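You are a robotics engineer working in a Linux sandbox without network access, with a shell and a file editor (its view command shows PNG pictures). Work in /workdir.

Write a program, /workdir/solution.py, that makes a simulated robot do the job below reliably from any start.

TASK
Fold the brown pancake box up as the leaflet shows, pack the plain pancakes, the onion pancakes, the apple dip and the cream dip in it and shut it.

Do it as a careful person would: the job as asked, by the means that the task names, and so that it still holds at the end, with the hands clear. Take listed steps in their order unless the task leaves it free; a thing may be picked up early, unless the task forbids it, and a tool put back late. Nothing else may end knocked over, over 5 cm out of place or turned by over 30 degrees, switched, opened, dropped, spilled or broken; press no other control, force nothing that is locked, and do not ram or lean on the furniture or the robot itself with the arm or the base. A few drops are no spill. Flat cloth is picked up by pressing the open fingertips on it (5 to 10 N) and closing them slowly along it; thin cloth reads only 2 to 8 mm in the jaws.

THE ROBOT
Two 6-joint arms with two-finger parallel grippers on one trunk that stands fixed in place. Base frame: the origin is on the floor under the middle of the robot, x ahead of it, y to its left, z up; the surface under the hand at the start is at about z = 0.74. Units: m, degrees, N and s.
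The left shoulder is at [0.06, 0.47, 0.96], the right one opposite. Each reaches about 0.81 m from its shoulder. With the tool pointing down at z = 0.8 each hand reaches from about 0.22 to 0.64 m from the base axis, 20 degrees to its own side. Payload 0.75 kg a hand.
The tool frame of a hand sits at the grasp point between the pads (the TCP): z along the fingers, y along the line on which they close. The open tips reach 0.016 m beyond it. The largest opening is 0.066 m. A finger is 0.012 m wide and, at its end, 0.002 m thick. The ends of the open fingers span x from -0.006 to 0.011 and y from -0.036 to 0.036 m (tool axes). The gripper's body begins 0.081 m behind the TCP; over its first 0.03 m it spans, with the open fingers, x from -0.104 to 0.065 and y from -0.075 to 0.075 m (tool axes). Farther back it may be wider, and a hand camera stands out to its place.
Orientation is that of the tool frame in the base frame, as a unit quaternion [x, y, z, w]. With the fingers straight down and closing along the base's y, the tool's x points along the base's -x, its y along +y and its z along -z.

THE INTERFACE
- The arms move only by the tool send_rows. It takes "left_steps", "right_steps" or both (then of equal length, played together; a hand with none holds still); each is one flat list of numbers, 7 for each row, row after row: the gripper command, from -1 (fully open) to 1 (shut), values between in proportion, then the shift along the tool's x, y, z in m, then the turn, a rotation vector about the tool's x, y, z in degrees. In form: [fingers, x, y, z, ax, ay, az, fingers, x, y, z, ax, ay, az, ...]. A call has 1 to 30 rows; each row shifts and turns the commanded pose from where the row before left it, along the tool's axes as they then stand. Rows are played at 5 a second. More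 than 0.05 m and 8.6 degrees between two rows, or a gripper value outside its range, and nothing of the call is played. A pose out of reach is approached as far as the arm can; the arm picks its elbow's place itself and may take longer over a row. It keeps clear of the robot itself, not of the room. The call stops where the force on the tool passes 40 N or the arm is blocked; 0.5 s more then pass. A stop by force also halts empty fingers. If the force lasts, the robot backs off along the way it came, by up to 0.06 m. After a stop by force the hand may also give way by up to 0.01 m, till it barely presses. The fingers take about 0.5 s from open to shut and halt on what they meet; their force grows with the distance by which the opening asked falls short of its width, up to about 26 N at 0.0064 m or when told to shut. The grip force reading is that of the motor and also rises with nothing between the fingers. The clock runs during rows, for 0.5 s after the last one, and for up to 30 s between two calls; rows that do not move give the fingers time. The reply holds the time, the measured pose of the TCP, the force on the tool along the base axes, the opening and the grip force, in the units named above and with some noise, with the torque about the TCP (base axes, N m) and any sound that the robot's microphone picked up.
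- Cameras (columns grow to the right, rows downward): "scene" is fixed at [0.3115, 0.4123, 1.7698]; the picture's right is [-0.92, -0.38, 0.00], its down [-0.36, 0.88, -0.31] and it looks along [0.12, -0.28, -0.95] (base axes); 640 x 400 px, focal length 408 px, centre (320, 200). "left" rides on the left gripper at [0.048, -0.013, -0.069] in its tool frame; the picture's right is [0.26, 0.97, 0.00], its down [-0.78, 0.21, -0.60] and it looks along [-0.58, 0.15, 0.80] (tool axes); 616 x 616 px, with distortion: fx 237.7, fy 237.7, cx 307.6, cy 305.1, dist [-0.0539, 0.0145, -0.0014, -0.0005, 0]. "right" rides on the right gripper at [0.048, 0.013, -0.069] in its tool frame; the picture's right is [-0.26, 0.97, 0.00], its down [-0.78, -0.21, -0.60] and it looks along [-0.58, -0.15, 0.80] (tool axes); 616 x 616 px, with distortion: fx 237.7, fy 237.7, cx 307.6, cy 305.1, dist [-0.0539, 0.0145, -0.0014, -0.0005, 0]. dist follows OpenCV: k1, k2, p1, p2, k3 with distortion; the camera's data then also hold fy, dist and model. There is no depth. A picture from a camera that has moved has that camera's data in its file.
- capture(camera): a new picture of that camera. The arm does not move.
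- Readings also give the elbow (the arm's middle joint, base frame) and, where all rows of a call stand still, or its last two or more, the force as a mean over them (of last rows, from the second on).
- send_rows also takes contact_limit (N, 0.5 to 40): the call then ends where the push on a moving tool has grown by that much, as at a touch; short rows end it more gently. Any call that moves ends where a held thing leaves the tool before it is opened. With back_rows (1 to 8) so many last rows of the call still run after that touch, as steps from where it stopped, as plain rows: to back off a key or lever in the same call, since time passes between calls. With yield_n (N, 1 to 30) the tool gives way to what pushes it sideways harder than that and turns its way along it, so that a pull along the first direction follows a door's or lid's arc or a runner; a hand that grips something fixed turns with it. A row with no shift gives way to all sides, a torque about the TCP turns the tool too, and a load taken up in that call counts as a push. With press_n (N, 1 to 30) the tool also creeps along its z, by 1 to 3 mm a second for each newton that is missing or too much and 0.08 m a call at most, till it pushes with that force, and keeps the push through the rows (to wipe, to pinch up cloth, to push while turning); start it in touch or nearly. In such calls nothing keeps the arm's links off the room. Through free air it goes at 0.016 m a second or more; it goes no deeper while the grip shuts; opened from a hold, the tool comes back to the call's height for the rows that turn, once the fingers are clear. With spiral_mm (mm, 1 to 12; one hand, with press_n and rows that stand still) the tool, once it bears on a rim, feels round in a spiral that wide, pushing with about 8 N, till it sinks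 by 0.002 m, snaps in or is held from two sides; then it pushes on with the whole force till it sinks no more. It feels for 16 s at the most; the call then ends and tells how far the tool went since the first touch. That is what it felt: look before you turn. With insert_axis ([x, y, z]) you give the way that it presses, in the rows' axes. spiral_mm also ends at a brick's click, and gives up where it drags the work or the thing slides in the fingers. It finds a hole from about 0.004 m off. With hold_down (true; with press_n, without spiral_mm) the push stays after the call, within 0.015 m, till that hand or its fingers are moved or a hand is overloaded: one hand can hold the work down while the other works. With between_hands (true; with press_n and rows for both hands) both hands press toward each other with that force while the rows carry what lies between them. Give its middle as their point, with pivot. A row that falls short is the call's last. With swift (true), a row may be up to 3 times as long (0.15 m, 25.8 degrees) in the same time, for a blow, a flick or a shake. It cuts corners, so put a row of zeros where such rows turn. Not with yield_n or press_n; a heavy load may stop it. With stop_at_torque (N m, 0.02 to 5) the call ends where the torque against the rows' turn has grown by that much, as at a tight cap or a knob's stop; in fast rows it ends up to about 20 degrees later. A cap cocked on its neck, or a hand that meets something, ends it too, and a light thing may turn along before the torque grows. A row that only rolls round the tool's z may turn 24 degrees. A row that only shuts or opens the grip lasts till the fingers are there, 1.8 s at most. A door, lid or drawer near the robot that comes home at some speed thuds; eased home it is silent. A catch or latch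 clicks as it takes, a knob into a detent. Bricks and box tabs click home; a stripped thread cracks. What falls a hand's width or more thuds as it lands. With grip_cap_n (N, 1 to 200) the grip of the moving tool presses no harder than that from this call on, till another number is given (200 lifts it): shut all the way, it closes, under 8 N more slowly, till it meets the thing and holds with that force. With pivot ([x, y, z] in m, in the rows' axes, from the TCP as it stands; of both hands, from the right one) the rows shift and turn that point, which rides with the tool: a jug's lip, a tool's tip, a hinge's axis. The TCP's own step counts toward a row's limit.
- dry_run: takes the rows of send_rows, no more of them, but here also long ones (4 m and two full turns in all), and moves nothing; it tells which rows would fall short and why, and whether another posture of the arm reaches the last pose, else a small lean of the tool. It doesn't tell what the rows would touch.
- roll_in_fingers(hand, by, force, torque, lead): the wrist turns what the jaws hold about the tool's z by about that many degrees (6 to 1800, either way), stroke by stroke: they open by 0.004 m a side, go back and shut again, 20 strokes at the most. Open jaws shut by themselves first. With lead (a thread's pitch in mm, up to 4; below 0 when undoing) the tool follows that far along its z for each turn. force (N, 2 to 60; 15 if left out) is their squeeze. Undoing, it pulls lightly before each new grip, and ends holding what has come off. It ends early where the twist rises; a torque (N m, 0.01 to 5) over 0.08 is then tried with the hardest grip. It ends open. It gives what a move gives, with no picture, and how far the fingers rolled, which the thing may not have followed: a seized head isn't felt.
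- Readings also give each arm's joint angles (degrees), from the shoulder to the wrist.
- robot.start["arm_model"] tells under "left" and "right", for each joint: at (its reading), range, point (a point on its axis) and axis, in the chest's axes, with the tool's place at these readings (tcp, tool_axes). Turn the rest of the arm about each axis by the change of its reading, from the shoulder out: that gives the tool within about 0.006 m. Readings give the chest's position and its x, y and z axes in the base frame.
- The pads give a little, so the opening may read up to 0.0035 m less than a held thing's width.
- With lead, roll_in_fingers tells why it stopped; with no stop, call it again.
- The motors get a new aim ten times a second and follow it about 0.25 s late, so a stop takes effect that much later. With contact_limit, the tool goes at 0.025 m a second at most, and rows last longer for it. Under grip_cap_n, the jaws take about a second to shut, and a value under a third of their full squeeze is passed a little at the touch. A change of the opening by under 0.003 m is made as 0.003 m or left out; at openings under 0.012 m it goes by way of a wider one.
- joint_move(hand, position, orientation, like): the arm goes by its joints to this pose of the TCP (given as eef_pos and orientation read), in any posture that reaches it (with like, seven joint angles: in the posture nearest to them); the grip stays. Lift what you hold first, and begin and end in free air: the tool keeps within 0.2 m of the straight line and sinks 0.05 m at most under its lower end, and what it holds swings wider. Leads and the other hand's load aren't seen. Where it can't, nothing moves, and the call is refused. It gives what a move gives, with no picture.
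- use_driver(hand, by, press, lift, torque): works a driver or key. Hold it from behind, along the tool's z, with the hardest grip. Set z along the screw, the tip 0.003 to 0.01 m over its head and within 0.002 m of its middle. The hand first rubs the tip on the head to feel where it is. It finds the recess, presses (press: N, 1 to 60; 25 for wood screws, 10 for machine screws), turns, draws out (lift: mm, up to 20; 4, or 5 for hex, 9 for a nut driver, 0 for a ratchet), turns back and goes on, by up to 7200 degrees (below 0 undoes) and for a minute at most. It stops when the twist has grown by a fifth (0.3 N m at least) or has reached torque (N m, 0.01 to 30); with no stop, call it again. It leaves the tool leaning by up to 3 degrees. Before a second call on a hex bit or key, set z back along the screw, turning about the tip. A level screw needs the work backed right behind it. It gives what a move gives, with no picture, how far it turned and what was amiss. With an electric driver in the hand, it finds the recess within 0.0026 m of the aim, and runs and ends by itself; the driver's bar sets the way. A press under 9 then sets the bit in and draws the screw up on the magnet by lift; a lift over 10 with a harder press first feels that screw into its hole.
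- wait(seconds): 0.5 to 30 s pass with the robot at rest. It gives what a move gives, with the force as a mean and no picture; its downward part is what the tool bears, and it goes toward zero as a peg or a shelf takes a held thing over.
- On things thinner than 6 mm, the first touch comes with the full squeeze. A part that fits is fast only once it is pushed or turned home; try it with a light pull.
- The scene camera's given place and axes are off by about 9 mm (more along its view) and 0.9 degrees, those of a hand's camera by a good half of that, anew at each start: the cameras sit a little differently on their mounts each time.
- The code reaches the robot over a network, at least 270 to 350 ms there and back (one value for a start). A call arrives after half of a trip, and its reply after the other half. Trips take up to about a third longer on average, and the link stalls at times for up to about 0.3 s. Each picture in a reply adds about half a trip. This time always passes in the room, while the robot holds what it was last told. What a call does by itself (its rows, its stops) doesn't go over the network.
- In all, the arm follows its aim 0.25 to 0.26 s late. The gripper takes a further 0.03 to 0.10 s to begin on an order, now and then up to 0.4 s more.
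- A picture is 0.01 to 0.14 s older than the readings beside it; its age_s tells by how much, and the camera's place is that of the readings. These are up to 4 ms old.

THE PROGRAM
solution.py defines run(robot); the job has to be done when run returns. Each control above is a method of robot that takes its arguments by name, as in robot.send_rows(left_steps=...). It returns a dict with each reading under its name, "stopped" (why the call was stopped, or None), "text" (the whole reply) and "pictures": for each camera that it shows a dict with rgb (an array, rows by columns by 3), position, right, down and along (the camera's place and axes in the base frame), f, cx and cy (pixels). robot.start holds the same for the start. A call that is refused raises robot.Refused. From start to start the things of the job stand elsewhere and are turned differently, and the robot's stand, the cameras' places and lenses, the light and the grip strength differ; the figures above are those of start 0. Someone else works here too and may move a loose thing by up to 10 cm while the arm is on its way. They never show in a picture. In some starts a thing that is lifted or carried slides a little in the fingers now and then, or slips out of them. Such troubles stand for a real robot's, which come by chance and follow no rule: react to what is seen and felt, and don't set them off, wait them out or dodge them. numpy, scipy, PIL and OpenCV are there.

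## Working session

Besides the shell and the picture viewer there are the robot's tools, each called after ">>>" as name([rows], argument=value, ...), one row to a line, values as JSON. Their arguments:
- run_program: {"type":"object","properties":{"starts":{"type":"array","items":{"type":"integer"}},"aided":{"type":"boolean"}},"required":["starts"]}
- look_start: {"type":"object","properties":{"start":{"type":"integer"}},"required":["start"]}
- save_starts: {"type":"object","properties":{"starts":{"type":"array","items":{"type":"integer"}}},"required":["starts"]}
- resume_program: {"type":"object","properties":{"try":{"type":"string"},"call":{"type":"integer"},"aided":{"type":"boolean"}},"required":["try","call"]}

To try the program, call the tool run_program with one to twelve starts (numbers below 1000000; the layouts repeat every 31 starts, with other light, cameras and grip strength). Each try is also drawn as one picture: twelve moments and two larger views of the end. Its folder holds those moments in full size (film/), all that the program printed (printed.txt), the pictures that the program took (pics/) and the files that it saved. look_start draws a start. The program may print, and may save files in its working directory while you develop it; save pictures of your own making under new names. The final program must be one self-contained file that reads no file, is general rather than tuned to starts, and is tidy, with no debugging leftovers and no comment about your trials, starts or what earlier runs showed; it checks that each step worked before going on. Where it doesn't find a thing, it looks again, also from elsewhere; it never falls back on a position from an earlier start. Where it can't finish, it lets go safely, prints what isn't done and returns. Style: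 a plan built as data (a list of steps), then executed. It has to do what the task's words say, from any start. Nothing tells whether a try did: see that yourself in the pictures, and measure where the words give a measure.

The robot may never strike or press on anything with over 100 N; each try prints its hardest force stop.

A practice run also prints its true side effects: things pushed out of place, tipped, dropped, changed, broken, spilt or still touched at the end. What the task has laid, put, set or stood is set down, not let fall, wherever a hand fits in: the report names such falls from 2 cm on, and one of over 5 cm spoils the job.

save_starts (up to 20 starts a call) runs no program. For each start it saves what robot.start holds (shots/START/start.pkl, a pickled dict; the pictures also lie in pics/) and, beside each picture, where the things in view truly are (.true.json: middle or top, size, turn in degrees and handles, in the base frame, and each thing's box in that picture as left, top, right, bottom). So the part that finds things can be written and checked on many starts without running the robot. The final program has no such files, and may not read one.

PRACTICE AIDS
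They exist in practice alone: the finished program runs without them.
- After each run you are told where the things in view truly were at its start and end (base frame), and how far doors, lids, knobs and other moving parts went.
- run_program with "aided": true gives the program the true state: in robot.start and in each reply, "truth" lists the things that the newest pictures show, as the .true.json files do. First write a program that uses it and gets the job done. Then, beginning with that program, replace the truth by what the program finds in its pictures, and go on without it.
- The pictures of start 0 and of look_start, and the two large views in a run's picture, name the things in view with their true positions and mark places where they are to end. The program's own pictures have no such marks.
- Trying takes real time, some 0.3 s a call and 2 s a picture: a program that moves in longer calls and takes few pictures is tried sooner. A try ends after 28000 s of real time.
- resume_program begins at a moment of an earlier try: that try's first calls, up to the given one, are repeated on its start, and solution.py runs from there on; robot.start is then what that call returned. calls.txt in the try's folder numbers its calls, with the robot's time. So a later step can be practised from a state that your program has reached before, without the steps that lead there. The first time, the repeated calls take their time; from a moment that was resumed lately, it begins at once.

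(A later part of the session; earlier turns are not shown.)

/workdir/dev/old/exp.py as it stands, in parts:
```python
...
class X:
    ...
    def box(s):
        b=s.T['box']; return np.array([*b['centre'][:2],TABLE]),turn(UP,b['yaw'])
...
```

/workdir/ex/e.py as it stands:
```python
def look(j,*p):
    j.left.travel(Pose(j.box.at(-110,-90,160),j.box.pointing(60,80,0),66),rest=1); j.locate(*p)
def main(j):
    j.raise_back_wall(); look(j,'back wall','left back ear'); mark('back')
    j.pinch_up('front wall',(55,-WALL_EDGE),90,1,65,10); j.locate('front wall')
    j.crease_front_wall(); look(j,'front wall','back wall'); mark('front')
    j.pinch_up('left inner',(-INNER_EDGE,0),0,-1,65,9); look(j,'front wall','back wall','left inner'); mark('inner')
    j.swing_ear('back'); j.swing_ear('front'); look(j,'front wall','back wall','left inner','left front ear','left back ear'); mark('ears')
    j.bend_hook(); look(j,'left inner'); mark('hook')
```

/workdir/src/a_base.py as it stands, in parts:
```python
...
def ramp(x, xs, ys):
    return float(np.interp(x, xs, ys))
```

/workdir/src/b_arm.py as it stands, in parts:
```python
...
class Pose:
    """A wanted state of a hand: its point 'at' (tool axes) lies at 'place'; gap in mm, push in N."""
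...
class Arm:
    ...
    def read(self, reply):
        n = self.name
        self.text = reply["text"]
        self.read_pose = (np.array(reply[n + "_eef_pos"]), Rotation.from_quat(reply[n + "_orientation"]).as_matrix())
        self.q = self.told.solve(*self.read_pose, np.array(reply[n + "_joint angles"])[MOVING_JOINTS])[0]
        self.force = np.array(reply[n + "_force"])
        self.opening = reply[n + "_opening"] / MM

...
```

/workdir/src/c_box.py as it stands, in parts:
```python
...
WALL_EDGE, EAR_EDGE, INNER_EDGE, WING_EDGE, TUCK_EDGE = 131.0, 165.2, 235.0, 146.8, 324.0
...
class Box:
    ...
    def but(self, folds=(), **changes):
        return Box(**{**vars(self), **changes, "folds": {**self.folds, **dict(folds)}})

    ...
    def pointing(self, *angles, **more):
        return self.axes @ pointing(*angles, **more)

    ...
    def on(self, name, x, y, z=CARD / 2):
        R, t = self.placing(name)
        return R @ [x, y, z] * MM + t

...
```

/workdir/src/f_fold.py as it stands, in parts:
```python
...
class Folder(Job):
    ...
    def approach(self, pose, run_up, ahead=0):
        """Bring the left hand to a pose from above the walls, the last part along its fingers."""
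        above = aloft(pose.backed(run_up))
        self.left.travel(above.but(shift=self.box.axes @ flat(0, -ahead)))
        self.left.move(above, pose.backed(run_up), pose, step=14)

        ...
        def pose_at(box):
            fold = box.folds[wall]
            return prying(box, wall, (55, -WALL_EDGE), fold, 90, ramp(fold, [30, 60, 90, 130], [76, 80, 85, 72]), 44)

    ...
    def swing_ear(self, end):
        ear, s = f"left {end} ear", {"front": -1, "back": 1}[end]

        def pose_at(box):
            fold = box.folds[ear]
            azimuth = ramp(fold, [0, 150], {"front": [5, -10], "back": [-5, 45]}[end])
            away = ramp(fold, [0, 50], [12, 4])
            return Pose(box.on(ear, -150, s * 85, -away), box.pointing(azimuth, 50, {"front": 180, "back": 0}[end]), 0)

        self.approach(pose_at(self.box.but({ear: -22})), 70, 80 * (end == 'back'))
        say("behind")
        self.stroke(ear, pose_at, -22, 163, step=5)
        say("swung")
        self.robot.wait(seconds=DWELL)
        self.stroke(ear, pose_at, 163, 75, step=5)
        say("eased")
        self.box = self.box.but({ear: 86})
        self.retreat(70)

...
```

```bash
cd /workdir && cat src/d_see.py dev/mock.py dev/design.py dev/geom.py dev/load.py mk.py dev/mont.py; ls runs
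```

```text
# ---------------------------------------------------------------- seeing

def camera_pose(picture):
    axes = orthonormal(np.column_stack([picture["right"], picture["down"], picture["along"]]))
    return np.array(picture["position"], float), axes


class View:
    """A picture with its camera; q holds the joint angles of the arm that carries it."""

    def __init__(self, picture, q=None):
        self.q = q
        self.place, self.axes = camera_pose(picture)
        self.focal = np.array([picture["f"], picture.get("fy", picture["f"])])
        self.centre = np.array([picture["cx"], picture["cy"]])
        self.lens = np.array(picture.get("dist", np.zeros(5)), float)
        self.rgb = cv2.GaussianBlur(picture["rgb"].astype(np.float32), (0, 0), 0.7)
        self.light = self.rgb.mean(2)
        self.redness = (self.rgb[..., 0] - self.rgb[..., 1]) / (3 * self.light + 10)

    def carried(self, chain, mount):
        p, R = chain.pose(self.q)
        self.place, self.axes = p + R @ mount[0], R @ mount[1]
        return self

    def project(self, points):
        local = (np.asarray(points) - self.place) @ self.axes
        x, y = np.moveaxis(local[..., :2] / np.maximum(local[..., 2:], 1e-3), -1, 0)
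        k1, k2, p1, p2, k3 = self.lens
        r2 = np.minimum(x * x + y * y, 4.0)
        radial = 1 + r2 * (k1 + r2 * (k2 + r2 * k3))
        u, v = x * radial + 2 * p1 * x * y + p2 * (r2 + 2 * x * x), y * radial + p1 * (r2 + 2 * y * y) + 2 * p2 * x * y
        return np.clip(np.stack([u, v], -1) * self.focal + self.centre, -1e5, 1e5)

    def sample(self, image, pixels, outside=np.nan):
        return map_coordinates(image, [pixels[..., 1], pixels[..., 0]], order=1, cval=outside)


def edge_samples(name, spacing=5.0):
    """Points along a panel's outline, with the outward normal at each (flat coordinates, mm)."""
    corners = np.array(PANELS[name][3], float)
    following = np.roll(corners, -1, 0)
    sense = np.sign((corners[:, 0] * following[:, 1] - corners[:, 1] * following[:, 0]).sum())
    points, normals = [], []
    for a, b in zip(corners, following):
        n = int(np.linalg.norm(b - a) / spacing)
        for k in range(n):
            points.append([*(a + (b - a) * (k + 0.5) / n), CARD / 2])
            normals.append([*(sense * unit(b - a)[::-1] * [1, -1]), 0])
    return np.array(points), np.array(normals)


SAMPLES = {name: edge_samples(name) for name in PANELS}


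def silhouette(view, box):
    """The box's outline as it should show: panel names, flat points (m), pixels and outward directions."""
    covered = np.zeros(view.light.shape, np.uint8)
    found = []
    for name, (points, normals) in SAMPLES.items():
        R, t = box.placing(name)
        world = points * MM @ R.T + t
        ahead = (world - view.place) @ view.axes[:, 2] > 0.02
        if not ahead.any():
            continue
        points, normals, world = points[ahead], normals[ahead], world[ahead]
        pixels = view.project(world)
        cv2.fillPoly(covered, [np.round(pixels).astype(np.int32)], 1)
        along = view.project(world + np.cross(UP, normals) * MM @ R.T) - pixels
        out = along[:, ::-1] * [1, -1] / (np.linalg.norm(along, axis=1, keepdims=True) + 1e-9)
        out *= np.sign(((view.project(world + normals * MM @ R.T) - pixels) * out).sum(1))[:, None]
        face = np.sign(((view.project(world + R[:, 2] * MM) - pixels) * out).sum(1))
        flat = (points + np.outer(face, UP) * CARD / 2) * MM
        found.append((np.full(len(flat), name), flat, view.project(flat @ R.T + t), out))
    names, flat, pixels, out = (np.concatenate(part) for part in zip(*found))
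    free = np.all([view.sample(covered, pixels + out * d, 1) == 0 for d in (2.5, 6)], 0)
    return names[free], flat[free], pixels[free], out[free]


class Edges:
    """Where brown card gives way to the green table, near the outline that a box should have."""

    def __init__(self, view, box, reach):
        names, flat, pixels, out = silhouette(view, box)
        offsets = np.arange(-reach - 4, reach + 4.1, 0.5)
        lines = pixels[:, None] + out[:, None] * offsets[:, None]
        red, light = view.sample(view.redness, lines), view.sample(view.light, lines, 0)
        inner, outer = (red[:, :-16] + red[:, 3:-13]) / 2, (red[:, 13:-3] + red[:, 16:]) / 2
        before, after, middle = red[:, 8:-8], red[:, 9:-7], (inner + outer) / 2
        lit = np.minimum(light[:, :-16], light[:, 16:]) > 45
        step = lit & (inner - outer > 0.06) & (inner - outer < 0.19) & (before > middle) & (after <= middle)
        distance = np.where(step, offsets[8:-8] + 0.5 * (before - middle) / np.where(step, before - after, 1), np.inf)
        nearest = distance[np.arange(len(distance)), np.abs(distance).argmin(1)] if len(distance) else np.zeros(0)
        hit = np.isfinite(nearest)
        self.view, self.expected = view, names
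        self.names, self.flat, self.out = names[hit], flat[hit], out[hit]
        self.pixels = pixels[hit] + self.out * nearest[hit, None]
        self.groups = {name: self.names == name for name in set(self.names)}

    def misfit(self, box):
        world = np.zeros_like(self.flat)
        for name, group in self.groups.items():
            R, t = box.placing(name)
            world[group] = self.flat[group] @ R.T + t
        return ((self.view.project(world) - self.pixels) * self.out).sum(1)


def fit_outline(views, model, spread, reaches):
    """Fit values, each about as large as its spread, for which model(values) gives the box that the views show."""
    spread = np.array(spread, float)
    x = np.zeros(len(spread))
    for reach in reaches:
        box = model(x * spread)
        edges = [Edges(view, box, reach) for view in views]
        width = max(reach / 6, 0.7)

        def residuals(x):
            box = model(x * spread)
            r = np.concatenate([e.misfit(box) for e in edges]) / width
            return np.r_[0.5 * np.sign(r) * np.sqrt(np.log1p(r * r)), x]

        result = least_squares(residuals, x, method="lm", max_nfev=12 * (len(x) + 1), xtol=1e-3, ftol=1e-4)
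        x = result.x
    box = model(x * spread)
    good = np.concatenate([e.names[np.abs(e.misfit(box)) < 1.5] for e in edges])
    doubt = np.sqrt(np.diag(np.linalg.inv(result.jac.T @ result.jac))) * spread
    return x * spread, doubt, good


def find_blank(view):
    """A rough place of the flat blank, and the share of its outline that shows there."""
    cell, corner, half = 0.004, np.array([-0.25, -0.55]), 90
    grid = np.stack(np.meshgrid(*[np.arange(n) * cell + c for n, c in zip((330, 390), corner)], indexing="ij"), -1)
    pixels = view.project(np.dstack([grid, np.full(grid.shape[:2], TABLE)]))
    red, light = view.sample(view.redness, pixels, 0), view.sample(view.light, pixels, 0)
    work = (np.abs(grid - [0.42, 0.2]) < [0.2, 0.42]).all(2)
    lit = light > 0.6 * np.percentile(light[work], 70)
    level = np.percentile(red[work & lit], 15)
    kind = (lit * np.select([red < level + 0.06, red < level + 0.21], [-1.0, 1.0])).astype(np.float32)
    best = (-np.inf, None)
    for yaw in range(-180, 180, 2):
        shape = np.zeros((2 * half + 1, 2 * half + 1), np.uint8)
        for name in PANELS:
            corners = Box(0, 0, yaw).outline(name)[:, 1::-1] / cell + half
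            cv2.fillPoly(shape, [np.round(corners).astype(np.int32)], 1)
        ring = np.ones((7, 7), np.uint8)
        band = 2.0 * shape - cv2.erode(shape, ring) - cv2.dilate(shape, ring)
        score = cv2.matchTemplate(kind, band.astype(np.float32), cv2.TM_CCORR) / np.abs(band).sum()
        i = np.unravel_index(score.argmax(), score.shape)
        if score[i] > best[0]:
            best = (score[i], Box(*(corner + (np.array(i) + half) * cell), yaw))
    return best[1], best[0]


def calibrate(arm, views, box):
    """Fit the arm's joint offsets, its height and its camera's mount, and the flat blank's place, to pictures."""
    def model(x):
        arm.chain = arm.told.corrected(x[:6], UP * x[6] * MM)
        arm.mount = (arm.told_mount[0] + x[7:10] * MM, from_rotvec(x[10:13]) @ arm.told_mount[1])
        for view in views:
            view.carried(arm.chain, arm.mount)
        return box.but(x=box.x + x[13] * MM, y=box.y + x[14] * MM, yaw=box.yaw + x[15])

    spread = [0.7, 0.7, 0.7, 3, 3, 3, 4, 4, 4, 4, 0.5, 0.5, 0.5, 20, 20, 4]
    x, doubt, good = fit_outline(views, model, spread, (40, 30, 20, 12, 6, 3, 3))
    return model(x), x, doubt, good


# mock.py exp.py start | run mark : kinematic dry run with clearance checks (perception stubbed)
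import sys,io,contextlib,os
ARGS=sys.argv[1:]
exec(open('/workdir/dev/load.py').read())
class Refused(Exception): pass
class Mock:
    Refused=Refused
    def __init__(s,start):
        s.start=start; s.st={k:v for k,v in start.items() if k!='truth'}; s.st['text']=''; s.ch={h:Chain(start['arm_model'][h],np.array(start['chest position'])) for h in HANDS}
        s.cmd={h:(np.array(s.st[h+'_eef_pos']),Rotation.from_quat(s.st[h+'_orientation']).as_matrix()) for h in HANDS}
        s.q={h:np.array(s.st[h+'_joint angles'])[MOVING_JOINTS] for h in HANDS}
    def put(s,h,p,R,like=None):
        q,m=s.ch[h].solve(p,R,s.q[h] if like is None else like)
        if m>0.002: print('MOCK: out of reach',h,p,m,q.round(0))
        if like is None and np.abs(q-s.q[h]).max()>22: print('MOCK: joint jump',h,s.q[h].round(0),q.round(0))
        s.q[h]=q; s.cmd[h]=(p,R); a=getattr(J,h); qq=a.q_goal if like is None else q; p,R=s.ch[h].pose(qq)
        s.st[h+'_eef_pos']=list(p); s.st[h+'_orientation']=list(Rotation.from_matrix(R).as_quat()); s.st[h+'_joint angles']=list(np.insert(qq,2,0))
    def send_rows(s,**kw):
        for h in s.ch:
            if h+'_steps' in kw:
                rows=np.reshape(kw[h+'_steps'],(-1,7)); assert len(rows)<=30
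                for r in rows:
                    assert np.linalg.norm(r[1:4])<=0.05 and np.linalg.norm(r[4:])<=8.6,r
                    p,R=s.cmd[h]; s.put(h,p+R@r[1:4],R@from_rotvec(r[4:])); s.st[h+'_opening']=max((1-r[0])*0.033,0.0022)
        s.st['clock']+=0.8+0.2*len(rows); return dict(s.st)
    def joint_move(s,hand,position,orientation,like=None):
        s.put(hand,np.array(position),Rotation.from_quat(orientation).as_matrix(),np.array(like)[MOVING_JOINTS]); return dict(s.st)
    def capture(s,camera): return dict(stopped=None,pictures=s.start['pictures'])
    def wait(s,seconds): return dict(s.st)
from scipy.spatial import cKDTree
LIM=float(os.environ.get('LIM',8)); WAY=None
def check(arm,items):
    worst={}; Q=[]; other=J.right if arm is J.left else J.left; O=cKDTree(arm_cloud(other.chain,other.name,other.q_goal,other.goal.gap)[0])
    for k,(box,gap,q) in enumerate(items):
        Q.append(q); W,tag=arm_cloud(arm.chain,arm.name,q,gap); c={}
        if box is not None:
            for n in PANELS:
                d=panel_dist(box,n,W)
                if not TRAVEL: d[tag=='tip']=99
                i=d.argmin(); c[n]=(d[i],tag[i])
            c.update({k_:v for k_,v in clear(arm.chain,arm.name,q,gap,box,PANELS).items() if k_ not in PANELS})
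        d=O.query(W)[0]; c['arm']=(d.min()/MM-15,tag[d.argmin()])
        for n,v in c.items():
            if v[0]<worst.get(n,(LIM,))[0]: worst[n]=(*v,k)
    Q=np.array(Q); L=arm.chain.limits; m=min((Q-L[:,0]).min(),(L[:,1]-Q).min()); q5=np.abs(Q[:,4]).min()
    txt=' '.join(f'{n}:{v[0]:.0f}({v[1]}@{v[2]}/{len(items)})' for n,v in worst.items())+(f' LIMIT {m:.0f} {Q[np.minimum(Q-L[:,0],L[:,1]-Q).min(1).argmin()].round(0)}' if m<8 else '')+(f' Q5 {q5:.0f}' if q5<20 else '')+(f' ELBOW {Q[:,2].min():.0f}' if Q[:,2].min()<35 else '')
    if txt:
        import traceback; fr=[f for f in traceback.extract_stack() if f.filename=='<string>' and f.name not in ('play','move','travel','steer','lead','check','play2','travel2','steer2','grip','<module>','main')]
        print('  !',arm.name[0],'/'.join(f'{f.name}:{f.lineno}' for f in fr[-2:]),txt)
_play=Arm.play; _steer=Folder.steer
def play2(self,track,**kw):
    if WAY is None: items=[(J.box,p.gap,q) for p,q in track]
    else:
        items=[]; k=0
        for p,q in track:
            items.append((WAY[min(k,len(WAY)-1)][0],p.gap,q))
            if k<len(WAY) and np.allclose(p.tcp,WAY[k][1].tcp,atol=1e-6) and np.allclose(p.axes,WAY[k][1].axes,atol=1e-6): k+=1
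    if items: check(self,items)
    return _play(self,track,**kw)
def steer2(self,way,*a,**kw):
    global WAY
    WAY=way
    try: return _steer(self,way,*a,**kw)
    finally: WAY=None
TRAVEL=False; _travel=Arm.travel
def travel2(*a,**k):
    global TRAVEL
    TRAVEL=True
    try: return _travel(*a,**k)
    finally: TRAVEL=False
Arm.travel=travel2; Arm.play=play2; Folder.steer=steer2
exec(open('/workdir/dev/stubs.py').read())
def say(label,arm=None):
    if os.environ.get('V'): a=arm or J.left; print(label,a.q.round(0),J.box.local(a.point()).round(0))
def mark(name): print('==',name,'calls',J.robot.n,'t %.0f'%J.robot.clock)
exec(open(ARGS[0]).read())
if len(ARGS)==3 and '_' in ARGS[1]:
    job,L=load(ARGS[1],ARGS[2]); n=int(ARGS[1].split('start')[1])%31; s0=pickle.load(open(f'/workdir/shots/{n}/start.pkl','rb')); m=Mock(s0); R_=Logged(m,0); J=job; J.robot=R_
    for h in HANDS:
        a=getattr(J,h); a.robot=R_; m.q[h]=a.q.copy(); m.put(h,*a.aim)
    todo=[None]
else: todo=ARGS[1:]
for n in todo:
    if n is not None:
        n=int(n); print('start',n); R_=Logged(Mock(pickle.load(open(f'/workdir/shots/{n}/start.pkl','rb'))),0); J=TOP()(R_); J.box=STARTS[n]
        for h in HANDS: getattr(J,h).anchor(REST[h])
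    try: main(J)
    except Trouble as e:
        import traceback; print('TROUBLE',e,[f'{f.name}:{f.lineno}' for f in traceback.extract_tb(e.__traceback__)][2:])
    mark('end')
import glob,pickle,warnings,json,time
warnings.filterwarnings('ignore')
for f in sorted(glob.glob('/workdir/src/[a-x]_*.py')): exec(open(f).read())
exec(open('/workdir/dev/geom.py').read())
np.set_printoptions(precision=3,suppress=True,linewidth=200)
st=pickle.load(open('/workdir/shots/13/start.pkl','rb'))
CH={h:Chain(st['arm_model'][h],np.array(st['chest position'])) for h in HANDS}
def truth(n,cam='scene'): return {t['name']:t for t in json.load(open(f'/workdir/shots/{n}/pics/000_{cam}.true.json'))['things']}
def true_box(n):
    b=truth(n)['brown pancake box']; return Box(*b['centre'][:2],b['yaw'])
STARTS=[true_box(n) for n in range(20)]
# offline clearance checks (exec after the sources)
def hand_cloud(name,gap):
    P=[];tag=[]
    for s in (-1,1):
        for z in np.r_[np.arange(16,-50,-4.),-50,-65,-80]:
            k=min(1,(16-z)/66); x0,x1=-2.5-26.5*k,7.5+21.5*k; yi=gap/2+4*k; yo=gap/2+1.5+25.5*k
            for x in np.linspace(x0,x1,3+int(k*4)):
                for y in (yi,yo): P.append((x,s*y,z)); tag.append('tip' if z>-25 else 'finger')
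    def block(x,y,z,t):
        for a in sweep(*x,13):
            for b in sweep(*y,13):
                for c in sweep(*z,14): P.append((a,b,c)); tag.append(t)
    block((-25,25),(-75,75),(-108,-81),'rail'); cy=-13 if name=='left' else 13
    block((40,65),(cy-15,cy+15),(-95,-68),'cam'); block((-104,-60),(-25,25),(-150,-100),'d405'); block((-30,30),(-30,30),(-215,-120),'body')
    return np.array(P)*MM,np.array(tag)
_cl={}
def arm_cloud(chain,name,q,gap):
    k=(name,round(gap/2)*2)
    if k not in _cl: _cl[k]=hand_cloud(name,k[1])
    P,tag=_cl[k]; p,R,pts,ax=chain.links(q); W=P@R.T+p
    u=ax[4]; v=np.cross(ax[3],u)
    F=np.array([pts[4]+(pts[2]-pts[4])*t+0.03*(a*u+b*v) for t in np.linspace(0,1,14) for a,b in ((1,0),(-1,0),(0,1),(0,-1))])
    return np.vstack([W,F]),np.r_[tag,['forearm']*len(F)]
def panel_dist(box,name,W):
    R,t=box.placing(name); L=(W-t)@R/MM; poly=np.array(PANELS[name][3],float); a=poly; b=np.roll(poly,-1,0); e=b-a
    ok=(e**2).sum(1)>1e-9; a,b,e=a[ok],b[ok],e[ok]
    d=L[:,None,:2]-a; tt=np.clip((d*e).sum(2)/(e**2).sum(1),0,1); dist=np.linalg.norm(d-tt[...,None]*e,axis=2).min(1)
    y=L[:,None,1]; cr=((a[:,1]>y)!=(b[:,1]>y))&(L[:,None,0]<a[:,0]+(y-a[:,1])*e[:,0]/np.where(e[:,1]==0,1e-9,e[:,1]))
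    dist[cr.sum(1)%2==1]=0
    return np.hypot(dist,np.maximum(np.abs(L[:,2]-1.5)-1.5,0))
def clear(chain,name,q,gap,box,skip=()):
    W,tag=arm_cloud(chain,name,q,gap); out={}
    for n in PANELS:
        d=panel_dist(box,n,W); d[(tag=='tip')&(n in skip)]=999; i=d.argmin(); out[n]=(d[i],tag[i])
    z=np.where(tag=='tip',9,W[:,2]); i=z.argmin(); out['table']=((z[i]-TABLE)/MM,tag[i])
    g=np.maximum(W[:,0]-0.177,W[:,2]-0.85); i=g.argmin(); out['guard']=(g[i]/MM,tag[i])
    e=np.where(W[:,1]<0.48,0.62+(W[:,2]-TABLE)*0.35-W[:,0],9); i=e.argmin(); out['easel']=(e[i]/MM,tag[i])
    return out
def show(chain,name,poses,boxes,bend=1,skip=(),lim=12,labels=None,quiet=False):
    q=None; worst=999; lines=[]; Q=[]
    for i,(p,b) in enumerate(zip(poses,boxes)):
        q,m=chain.posture(p.tcp,p.axes,bend) if q is None else chain.solve(p.tcp,p.axes,q); Q.append(q)
        c=clear(chain,name,q,p.gap,b,skip) if not quiet else {}
        lines.append(f"{labels[i] if labels is not None else i:>5.0f} q {q.round(0).astype(int)} {'MISS %.3f'%m if m>.002 else ''} "+' '.join(f'{k}:{v[0]:.0f}({v[1]})' for k,v in c.items() if v[0]<lim))
        if m>.002: worst=-99
    Q=np.array(Q); margin=min(worst,(Q-chain.limits[:,0]).min(),(chain.limits[:,1]-Q).min(),np.abs(Q[:,4]).min(),Q[:,2].min()-20)
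    if not quiet: print('\n'.join(lines))
    return margin
exec(open('/workdir/dev/design.py').read())
STATE=None; exec(open('/workdir/dev/harness.py').read()); np.set_printoptions(precision=3)
def rundir(r): return glob.glob(f'/workdir/runs/{r}*')[0]
def load(r,m='end'):
    d=rundir(r); return unplain(pickle.load(open(d+'/marks.pkl','rb'))[m][1],None),pickle.load(open(d+'/log.pkl','rb'))
def views(job,log,h):
    out=[]; a=getattr(job,h)
    for i,(n,kw,r) in enumerate(log):
        if h+'_eef_pos' in r: a.read(r); last=r
        if n=='capture' and kw['camera']==h:
            class R_:
                def capture(camera): return r
            a.robot=R_; v=a.look(); v.raw=r['pictures'][h]['rgb']; v.opening=a.opening; v.truth=last.get('truth'); v.call=i; out.append(v)
    return out
#!/usr/bin/env python3
# mk.py exp.py [run mark]
import sys,glob,pickle,base64,zlib,py_compile
src=''.join(open(f).read() for f in sorted(glob.glob('/workdir/src/[a-y]_*.py')))
state=None
if len(sys.argv)>2:
    d=glob.glob(f'/workdir/runs/{sys.argv[2]}*')[0]; m=pickle.load(open(d+'/marks.pkl','rb'))[sys.argv[3]]
    state=base64.b64encode(zlib.compress(pickle.dumps(m))).decode(); print('resume',d.split('/')[-1],'call',m[0])
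open('/workdir/solution.py','w').write(src+f'STATE={state!r}\n'+open('/workdir/dev/harness.py').read()+open(sys.argv[1]).read())
py_compile.compile('/workdir/solution.py',doraise=True)
import sys,cv2,numpy as np
# mont.py out cols scale files...
out,cols,sc=sys.argv[1],int(sys.argv[2]),float(sys.argv[3]); fs=sys.argv[4:]
ims=[]
for f in fs:
    im=cv2.imread(f); im=cv2.resize(im,None,fx=sc,fy=sc,interpolation=cv2.INTER_AREA if sc<1 else cv2.INTER_CUBIC)
    cv2.putText(im,f.split('/')[-1][:-4],(4,14),0,0.5,(0,255,255),1); ims.append(im)
h=max(i.shape[0] for i in ims); w=max(i.shape[1] for i in ims); rows=-(-len(ims)//cols)
W=np.zeros((rows*h,cols*w,3),np.uint8)
for k,i in enumerate(ims): W[k//cols*h:k//cols*h+i.shape[0],k%cols*w:k%cols*w+i.shape[1]]=i
cv2.imwrite(out,W)
002_start2
003_start13
004_start13
005_start13
005_start19
006_start13
007_start13
008_start13
009_start13
010_start13
011_start13
012_start13
013_start13
014_start13
015_start13
016_start13
017_start13
018_start13
019_start13
020_start13
020_start9
021_start13
022_start13
023_start13
024_start13
025_start13
026_start13
027_start13
028_start13
029_start13
030_start13
031_start13
```

View /workdir/start0/pics/000_scene.png

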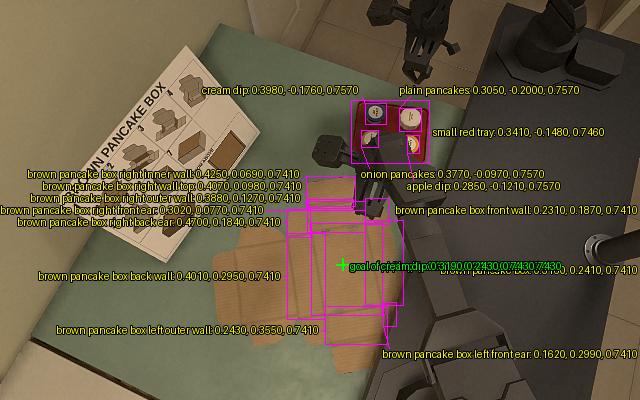

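```bash
cd /workdir && cat dev/stubs.py; python3 - <<'E'
import re
s=open('ex/e.py').read()
s=s.replace("90,1,65,10)","90,1,65,10,46)").replace("0,-1,65,9)","0,1,65,9)")
open('ex/e.py','w').write(s)
E
python3 dev/mock.py ex/e.py 020_start13 found
```

```text
Folder.locate=lambda *a,**k: None
Job.find_box=lambda s: None
  ! l raise_back_wall:101 table:5(rail@8/9)
  ! l raise_back_wall:103 table:5(rail@0/4)
  ! l raise_back_wall:112 left back ear:7(finger@0/16) table:5(rail@0/16)
  ! l raise_back_wall:114 table:7(rail@0/3)
  ! l raise_back_wall:115 table:5(rail@0/1)
  ! l raise_back_wall:116 left back ear:7(finger@0/3) table:5(rail@0/3)
  ! l raise_back_wall:119 left wing:6(cam@4/5)
  ! l raise_back_wall:119 left wing:6(cam@1/5)
  ! l raise_back_wall:121 left wing:6(cam@0/9)
== upright calls 23 t 54
  ! l raise_back_wall:124 left wing:6(cam@9/12)
  ! l raise_back_wall:125 left back ear:7(finger@9/10) left wing:6(cam@1/10)
  ! l raise_back_wall:128 left back ear:7(finger@0/18) left wing:6(cam@9/18)
  ! l raise_back_wall:130 left wing:7(cam@0/3)
== back calls 31 t 77
== front calls 47 t 116
  ! l pinch_up:78  LIMIT 0 [ -5.  22. 128.   8.  28. 175.]
  ! l pinch_up:80  LIMIT 0 [ -5.  22. 128.   8.  28. 175.]
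TROUBLE the left arm does not reach [0.376 0.52  0.744] ['pinch_up:84', 'lead:39', 'steer2:63', 'steer:31', 'move:203', 'joints:176', 'reached:172']
== end calls 52 t 133
```

```bash
cd /workdir && python3 - <<'E'
import re
s=open('ex/e.py').read()
s=s.replace("(-INNER_EDGE,0),0,1,65,9)","(-237.7,-32),0,-1,65,9)")
open('ex/e.py','w').write(s)
E
python3 dev/mock.py ex/e.py 020_start13 found | tail -n +15
```

```text
== back calls 31 t 77
== front calls 47 t 116
  ! l pinch_up:84 left front ear:3(cam@12/13) front wall:6(cam@12/13)
  ! l pinch_up:86 left front ear:4(cam@0/7)
== inner calls 56 t 142
  ! l swing_ear:181/approach:45 left back ear:7(finger@14/15) left wing:2(rail@14/15)
  ! l swing_ear:183/stroke:154 left wing:2(rail@1/38) left front ear:4(rail@33/38)
  ! l swing_ear:186/stroke:154 left front ear:4(rail@4/19)
  ! l swing_ear:183/stroke:154 left wing:1(d405@29/38) left front ear:2(finger@37/38) front wall:5(finger@37/38)
  ! l swing_ear:186/stroke:154 front wall:5(finger@0/19) left front ear:2(finger@0/19) left wing:1(d405@9/19)
== ears calls 72 t 202
== hook calls 84 t 247
== end calls 84 t 247
```

```bash
cd /workdir && python3 - <<'E'
s=open('src/f_fold.py').read()
old=s[s.index('            azimuth = ramp(fold, [0, 150]'):s.index('        self.approach(pose_at(self.box.but({ear: -22}))')]
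new='''            azimuth, dip = (ramp(fold, [0, 150], ends) for ends in {"front": [(0, -18), (58, 58)], "back": [(-5, 42), (42, 55)]}[end])
            away = ramp(fold, [0, 50], [12, 4])
            return Pose(box.on(ear, -150, s * 85, -away), box.pointing(azimuth, dip), 0)

'''
s=s.replace(old,new)
open('src/f_fold.py','w').write(s)
E
python3 dev/mock.py ex/e.py 020_start13 found | tail -n +15
```

```text
== back calls 31 t 77
== front calls 47 t 116
  ! l pinch_up:84 left front ear:3(cam@12/13) front wall:6(cam@12/13)
  ! l pinch_up:86 left front ear:4(cam@0/7)
== inner calls 56 t 142
  ! l swing_ear:183/stroke:154  Q5 16
  ! l swing_ear:186/stroke:154  Q5 16
  ! l swing_ear:181/approach:45 guard:-6(d405@8/9)
  ! l swing_ear:183/stroke:154 guard:-6(d405@0/38) left front ear:1(finger@37/38) front wall:4(finger@37/38)
  ! l swing_ear:186/stroke:154 front wall:4(finger@0/19) left front ear:1(finger@0/19)
== ears calls 73 t 203
== hook calls 85 t 248
== end calls 85 t 248
```

```bash
cd /workdir && python3 - <<'E'
s=open('src/f_fold.py').read()
s=s.replace('''{"front": [(0, -18), (58, 58)], "back": [(-5, 42), (42, 55)]}''','''{"front": [(-5, -22), (64, 58)], "back": [(-10, 38), (43, 60)]}''')
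s=s.replace('''        self.approach(pose_at(self.box.but({ear: -22})), 70, 80 * (end == 'back'))''','''        start = {"front": -10, "back": -22}[end]
        self.approach(pose_at(self.box.but({ear: start})), 70, 80 * (end == 'back'))''').replace("pose_at, -22, 163","pose_at, start, 163")
open('src/f_fold.py','w').write(s)
E
python3 dev/mock.py ex/e.py 020_start13 found | tail -n +15; ./mk.py ex/e.py 020_start13 found
```

```text
== back calls 31 t 77
== front calls 47 t 116
  ! l pinch_up:84 left front ear:3(cam@12/13) front wall:6(cam@12/13)
  ! l pinch_up:86 left front ear:4(cam@0/7)
== inner calls 56 t 142
  ! l swing_ear:184/stroke:154  Q5 15
  ! l swing_ear:187/stroke:154  Q5 15
  ! l swing_ear:182/approach:45 left front ear:7(finger@8/9)
  ! l swing_ear:184/stroke:154 left back ear:6(finger@30/36) left front ear:3(finger@35/36) front wall:5(finger@35/36)
  ! l swing_ear:187/stroke:154 front wall:5(finger@0/19) left front ear:3(finger@0/19) left back ear:6(finger@5/19)
== ears calls 73 t 202
== hook calls 85 t 248
== end calls 85 t 248
resume 020_start13 call 33
```

>>> resume_program(try="020_start13", call=33, aided=true)

```text
start 13: the program ran to its end; ended at 409 s after 93 calls; force stops 0; side effects: cake box right inner is still touched; picture: runs/032_start13/film.png
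truly, at the start (base frame, m): brown pancake box middle [0.341, 0.166, 0.741], turned -86.0 degrees; plain pancakes middle [0.478, -0.209, 0.757], turned 86.0 degrees; brown pancake box inside top [0.345, 0.166, 0.743], turned -86.0 degrees; onion pancakes middle [0.578, -0.133, 0.757], turned 86.0 degrees; apple dip middle [0.483, -0.127, 0.757], turned 86.0 degrees; cream dip middle [0.573, -0.215, 0.757], turned 86.0 degrees; brown pancake box right front ear middle [0.251, 0.028, 0.741], turned to -0.0 degrees (shut 90.0, open 0.0); brown pancake box front wall middle [0.241, 0.159, 0.741], turned to 0.0 degrees (shut 90.0, open 0.0); brown pancake box right outer wall middle [0.35, 0.031, 0.741], turned to 0.0 degrees (shut 90.0, open 0.0); brown pancake box right wall top middle [0.352, -0.004, 0.741], turned to 0.0 degrees (shut 90.0, open 0.0); small red tray middle [0.528, -0.171, 0.746], turned 86.0 degrees; brown pancake box right inner wall middle [0.355, -0.038, 0.741], turned to 0.0 degrees (shut 90.0, open 0.0); brown pancake box right back ear middle [0.449, 0.042, 0.741], turned to 0.0 degrees (shut 90.0, open 0.0); brown pancake box back wall middle [0.441, 0.172, 0.741], turned to -0.0 degrees (shut 90.0, open 0.0); brown pancake box left front ear middle [0.233, 0.29, 0.741], turned to -0.0 degrees (shut 90.0, open 0.0); brown pancake box left outer wall middle [0.332, 0.3, 0.741], turned to 0.0 degrees (shut 90.0, open 0.0)
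truly, at the end (base frame, m): brown pancake box middle [0.417, 0.278, 0.742], turned -86.0 degrees; plain pancakes middle [0.478, -0.209, 0.757], turned 86.0 degrees; brown pancake box inside top [0.421, 0.278, 0.743], turned -86.0 degrees; onion pancakes middle [0.578, -0.133, 0.757], turned 86.0 degrees; apple dip middle [0.483, -0.127, 0.757], turned 86.0 degrees; cream dip middle [0.573, -0.215, 0.757], turned 86.0 degrees; brown pancake box right inner wall middle [0.431, 0.074, 0.741], turned to 0.2 degrees (shut 90.0, open 0.0); brown pancake box right wall top middle [0.428, 0.108, 0.741], turned to -0.2 degrees (shut 90.0, open 0.0); brown pancake box right outer wall middle [0.426, 0.143, 0.742], turned to -0.0 degrees (shut 90.0, open 0.0); brown pancake box right front ear middle [0.351, 0.142, 0.771], turned to -1.0 degrees (shut 90.0, open 0.0); brown pancake box right back ear middle [0.504, 0.152, 0.77], turned to -1.1 degrees (shut 90.0, open 0.0); brown pancake box left front ear middle [0.366, 0.37, 0.777], turned to 98.8 degrees (shut 90.0, open 0.0); brown pancake box left inner wall middle [0.404, 0.465, 0.788], turned to 17.9 degrees (shut 90.0, open 0.0); brown pancake box front wall middle [0.342, 0.273, 0.772], turned to 79.4 degrees (shut 90.0, open 0.0); brown pancake box right lid wing middle [0.531, 0.17, 0.869], turned to 0.2 degrees (shut 90.0, open 0.0); brown pancake box left wall top middle [0.405, 0.444, 0.761], turned to 20.1 degrees (shut 90.0, open 0.0)
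truly, parts that move: brown pancake box right front ear turns from 90 (shut) to 0 (open) degrees: -0 at the start, -13.6 to 0.9 on the way, -1 at the end; brown pancake box front wall turns from 90 (shut) to 0 (open) degrees: 0 at the start, 0 to 142.7 on the way, 79.4 at the end; brown pancake box right outer wall turns from 90 (shut) to 0 (open) degrees: 0 at the start, -1.7 to 1.8 on the way, -0 at the end; brown pancake box right wall top turns from 90 (shut) to 0 (open) degrees: 0 at the start, -0.2 to 0.5 on the way, -0.2 at the end; brown pancake box right inner wall turns from 90 (shut) to 0 (open) degrees: 0 at the start, -0.1 to 0.7 on the way, 0.2 at the end; brown pancake box right back ear turns from 90 (shut) to 0 (open) degrees: 0 at the start, -10.7 to 0.9 on the way, -1.1 at the end; brown pancake box back wall turns from 90 (shut) to 0 (open) degrees: -0 at the start, -0 to 78.8 on the way, 73.8 at the end; brown pancake box left front ear turns from 90 (shut) to 0 (open) degrees: -0 at the start, -13.6 to 165 on the way, 98.8 at the end
,-7) op65.9 | d(5,4,-1) fw=21 bw=78
locate [-1.47  0.51  0.17 -1.1 ] [0.23 0.46 0.11 1.36] 79 {'front wall': 22}
#80 bent l(59,-30,31) e(4.0,-2.1,2.7) F(-8,-10,17) op44.4 | d(7,13,-2) fw=139 rfe=-3 bw=78 lfe=-3
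locate [ 7.   -0.68 -1.75 -1.85  0.04] [0.18 0.23 0.07 0.5  0.43] 216 {'front wall': 83, 'back wall': 77}
== front #85 t=242 d(5,6,-0) fw=85
#89 pinched l(-240,-34,-2) e(-2.1,-2.1,-2.3) F(-2,-2,18) op65.7 | d(2,6,-0) lbe=3
#90 raised l(-218,-34,50) e(-3.9,-2.2,-1.3) F(-6,-5,16) op60.9 | d(2,5,-0) liw=48 lwt=4 lbe=3
#91 eased l(-236,-34,28) e(-4.5,-2.4,-1.4) F(-2,3,10) op60.8 | d(2,5,-0) liw=26 lbe=3
#93 off l(-222,-34,104) e(1.5,-1.5,-3.4) F(-1,1,-8) op65.9 | d(2,5,-0) liw=21 lbe=3
locate [-1.87  2.74  0.05  3.53 -1.09  3.09] [0.2  0.22 0.08 0.5  0.45 5.1 ] 194 {'front wall': 87, 'back wall': 76, 'left inner': 30}
== inner #95 t=273 d(5,7,-0) fw=85
#98 behind l(-137,102,8) e(3.8,-0.8,-1.1) F(0,-0,4) op0.0 | d(5,7,-0) lbe=3 liw=21
#100 swung l(-53,52,20) e(0.4,-1.5,-1.7) F(-2,-8,4) op0.0 | d(5,7,-0) lbe=161 bw=74
#102 eased l(-118,26,26) e(0.2,-1.8,-2.5) F(2,-6,4) op0.0 | d(5,7,-0) lbe=98 liw=21
#105 behind l(-146,-93,15) e(0.5,-1.2,-1.4) F(-1,1,4) op0.0 | d(5,7,-0) liw=21 lbe=98
#107 swung l(-53,-50,16) e(1.1,-0.1,-2.2) F(0,8,-7) op0.0 | d(5,9,-1) lfe=164 fw=79 lbe=98
#109 eased l(-116,-25,17) e(2.0,-2.2,-3.3) F(-1,9,-7) op0.0 | d(5,9,-1) lfe=99 lbe=98 liw=21
locate [-2.64  1.99 -1.57 -0.05 -9.72 -1.81  0.07  0.74] [0.25 0.33 0.1  0.89 1.11 5.14 7.85 7.99] 144 {'front wall': 87, 'back wall': 66, 'left inner': 28, 'left front ear': 86, 'left back ear': 87}
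== ears #113 t=361 d(7,11,0) lfe=99 fw=79 lbe=98
#117 hook 60 l(-198,-1,40) e(0.5,-0.7,-2.7) F(-4,9,-7) op40.2 | d(7,11,0) tilt2 liw=31 lwt=5 row=2 low=7 lfe=99 lbe=98
#118 hook 120 l(-154,0,43) e(-3.8,0.3,-1.1) F(-3,6,-0) op2.9 | d(7,11,0) tilt1 lwt=10 liw=21 low=36 lfe=99 lbe=98
#119 hook 150 l(-158,4,28) e(-26.1,3.9,0.4) F(-17,-3,14) op3.4 | d(10,13,0) lwt=20 liw=22 low=26 lfe=99 lbe=98
#120 hook 165 l(-159,6,15) e(-32.4,5.8,-0.9) F(-19,-2,11) op3.4 | d(12,16,0) lwt=35 liw=23 low=13 lfe=99 lbe=98
#121 hook 175 l(-159,6,6) e(-34.0,6.0,-1.6) F(-20,-4,9) op3.1 | d(13,16,0) lwt=46 liw=19 low=5 lfe=99 lbe=98
#122 hook 60 l(-197,-2,43) e(1.5,-2.0,0.2) F(2,-6,3) op40.9 | d(13,14,1) liw=18 lwt=20 low=16 lfe=99 lbe=98
locate [ 1.1  -6.74  1.34 -3.7 ] [0.27 0.36 0.16 0.97] 141 {'left inner': 84}
== hook #126 t=408 d(7,13,0) lfe=99 liw=18 fw=79 lwt=20
== end #126 t=408 d(7,13,0) lfe=99 liw=18 fw=79 lwt=20
```

```bash
cd /workdir && head -c 4500 runs/032_start13/printed.txt; ls runs/032_start13 runs/032_start13/pics runs/032_start13/film
```

```text
#37 pinched l(-164,91,-1) e(0.8,-2.8,-1.3) F(-1,-0,14) op59.6 | d(6,5,-0) 
#38 raised l(-141,92,50) e(0.2,-2.1,-2.1) F(-6,-5,12) op59.6 | d(6,5,-1) lbe=51
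#39 eased l(-158,92,28) e(0.7,-2.1,-1.4) F(6,7,2) op59.6 | d(6,5,-1) lbe=26
#41 off l(-151,92,105) e(0.2,-2.2,-2.8) F(0,2,-6) op65.7 | d(6,5,-1) lbe=22
locate [ 0.14  0.07 -0.67 -0.83] [0.27 0.51 0.09 7.89] 98 {'left back ear': 26}
#44 around l(-126,105,24) e(0.4,-1.3,-1.7) F(0,14,-9) op36.5 | d(15,-3,2) lbe=20
locate [ -6.03 -16.25   2.47   0.  ] [0.6  1.12 0.26 8.  ] 63 {'left back ear': 41}
#46 gripped [-142.92  118.51    1.5 ] l(-134,119,27) e(3.3,-0.6,1.7) F(4,12,-6) op2.2 | d(3,3,-1) lbe=39
#50 turned l(-133,117,30) e(-1.2,-1.2,-0.3) F(1,-8,4) op2.1 | d(6,6,0) tilt1 lbe=41
#51 10 40 l(-134,111,40) e(-0.6,-1.7,-1.0) F(-2,12,-7) op2.1 | d(7,5,0) tilt2 lbe=40 bw=7 fw=2
#52 25 27 l(-139,105,43) e(-0.4,-0.7,-1.2) F(-2,10,-7) op2.7 | d(8,5,1) tilt3 lbe=26 bw=17 fw=3
#53 45 7 l(-141,100,43) e(1.5,0.1,-0.8) F(1,-2,5) op3.4 | d(8,1,0) tilt4 lbe=5 bw=32 fw=4
#54 62 0 l(-141,92,48) e(1.7,-0.7,-1.4) F(-2,9,-6) op3.4 | d(7,-3,-1) tilt3 lbe=-3 bw=51 fw=3
#58 hold r(204,-24,2) e(-1.2,-1.7,-0.7) F(4,-4,16) op60.2 | d(6,-2,-2) tilt1 
== upright #58 t=146 d(6,-2,-2) tilt1 
#60 bent l(-141,34,41) e(0.0,-0.1,0.2) F(-2,7,-8) op3.4 | d(6,-1,-3) lbe=-14 rbe=-5
#62 eased l(-141,74,50) e(1.8,-2.8,-1.4) F(3,-9,5) op2.1 | d(6,-1,-3) lbe=5 row=-2
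#64 released l(-189,-20,114) e(-0.4,-1.1,-0.5) F(-3,8,-5) op30.1 | d(6,-1,-3) lbe=3
locate [-6.86 -1.36 -2.29 -0.89 -0.07] [0.21 0.2  0.08 0.67 0.98] 149 {'back wall': 77, 'left back ear': 4}
== back #67 t=183 d(5,6,-1) 
#71 pinched l(55,-134,-1) e(0.2,-2.9,-1.1) F(-1,-1,19) op65.5 | d(5,3,-1) bw=78
#72 raised l(55,-117,46) e(-0.3,-3.5,1.1) F(-7,-9,25) op59.6 | d(5,4,-1) fw=47 bw=78
#73 eased l(55,-131,25) e(-0.3,-4.6,0.6) F(3,2,10) op59.6 | d(5,4,-1) fw=24 bw=78
#75 off l(55,-120,102) e(-0.1,-0.6,-1.6) F(0,0,-7) op65.9 | d(5,4,-1) fw=21 bw=78
locate [-1.47  0.51  0.17 -1.1 ] [0.23 0.46 0.11 1.36] 79 {'front wall': 22}
#80 bent l(59,-30,31) e(4.0,-2.1,2.7) F(-8,-10,17) op44.4 | d(7,13,-2) fw=139 rfe=-3 bw=78 lfe=-3
locate [ 7.   -0.68 -1.75 -1.85  0.04] [0.18 0.23 0.07 0.5  0.43] 216 {'front wall': 83, 'back wall': 77}
== front #85 t=242 d(5,6,-0) fw=85
#89 pinched l(-240,-34,-2) e(-2.1,-2.1,-2.3) F(-2,-2,18) op65.7 | d(2,6,-0) lbe=3
#90 raised l(-218,-34,50) e(-3.9,-2.2,-1.3) F(-6,-5,16) op60.9 | d(2,5,-0) liw=48 lwt=4 lbe=3
#91 eased l(-236,-34,28) e(-4.5,-2.4,-1.4) F(-2,3,10) op60.8 | d(2,5,-0) liw=26 lbe=3
#93 off l(-222,-34,104) e(1.5,-1.5,-3.4) F(-1,1,-8) op65.9 | d(2,5,-0) liw=21 lbe=3
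locate [-1.87  2.74  0.05  3.53 -1.09  3.09] [0.2  0.22 0.08 0.5  0.45 5.1 ] 194 {'front wall': 87, 'back wall': 76, 'left inner': 30}
== inner #95 t=273 d(5,7,-0) fw=85
#98 behind l(-137,102,8) e(3.8,-0.8,-1.1) F(0,-0,4) op0.0 | d(5,7,-0) lbe=3 liw=21
#100 swung l(-53,52,20) e(0.4,-1.5,-1.7) F(-2,-8,4) op0.0 | d(5,7,-0) lbe=161 bw=74
#102 eased l(-118,26,26) e(0.2,-1.8,-2.5) F(2,-6,4) op0.0 | d(5,7,-0) lbe=98 liw=21
#105 behind l(-146,-93,15) e(0.5,-1.2,-1.4) F(-1,1,4) op0.0 | d(5,7,-0) liw=21 lbe=98
#107 swung l(-53,-50,16) e(1.1,-0.1,-2.2) F(0,8,-7) op0.0 | d(5,9,-1) lfe=164 fw=79 lbe=98
#109 eased l(-116,-25,17) e(2.0,-2.2,-3.3) F(-1,9,-7) op0.0 | d(5,9,-1) lfe=99 lbe=98 liw=21
locate [-2.64  1.99 -1.57 -0.05 -9.72 -1.81  0.07  0.74] [0.25 0.33 0.1  0.89 1.11 5.14 7.85 7.99] 144 {'front wall': 87, 'back wall': 66, 'left inner': 28, 'left front ear': 86, 'left back ear': 87}
== ears #113 t=361 d(7,11,0) lfe=99 fw=79 lbe=98
#117 hook 60 l(-198,-1,40) e(0.5,-0.7,-2.7) F(-4,9,-7) op40.2 | d(7,11,0) tilt2 liw=31 lwt=5 row=2 low=7 lfe=99 lbe=98
#118 hook 120 l(-154,0,43) e(-3.8,0.3,-1.1) F(-3,6,-0) op2.9 | d(7,11,0) tilt1 lwt=10 liw=21 low=36 lfe=99 lbe=98
#119 hook 150 l(-158,4,28) e(-26.1,3.9,0.4) F(-17,-3,14) op3.4 | d(10,13,0) lwt=20 liw=22 low=26 lfe=99 lbe=98
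#120 hook 165 l(-159,6,15) e(-32.4,5.8,-0.9) F(-19,-2,11) op3.4 | d(12,16,0) lwt=35 liw=23 low=13 lfe=99 lbe=98
#121 hook 175 l(-159,6,6) e(-34.0,6.0,-1.6) F(-20,-4,9) op3.1 | d(13,16,0) lwt=46 liw=19 low=5 lfe=99 lbe=98
#122 hook 60 l(-197,-2,43) e(1.5,-2.0,0.2) F(2,-6,3) op40.9 | d(13,14,1) liw=18 lwt=20 low=16 lfe=99 lbe=98
locate [ 1.1  -6.74  1.34 -3.7 ] [0.27 0.36 0.16 0.97] 141 {'left inner': 84}
== hook #126 t=408 d(7,13,0) lfe=99 liw=18 fw=79 lwt=20
== end #126 t=408 d(7,13,0) lfe=99 liw=18 fw=79 lwt=20
runs/032_start13:
calls.txt
film
film.png
log.pkl
marks.pkl
pics
printed.txt
solution.py

runs/032_start13/film:
00_73s.png
01_91s.png
02_113s.png
03_132s.png
04_153s.png
05_174s.png
06_209s.png
07_233s.png
08_263s.png
09_298s.png
10_369s.png
11_409s.png

runs/032_start13/pics:
059_left.json
059_left.png
062_left.json
062_left.png
089_left.json
089_left.png
100_left.json
100_left.png
112_left.json
112_left.png
124_left.json
124_left.png
146_left.json
146_left.png
161_left.json
161_left.png
```

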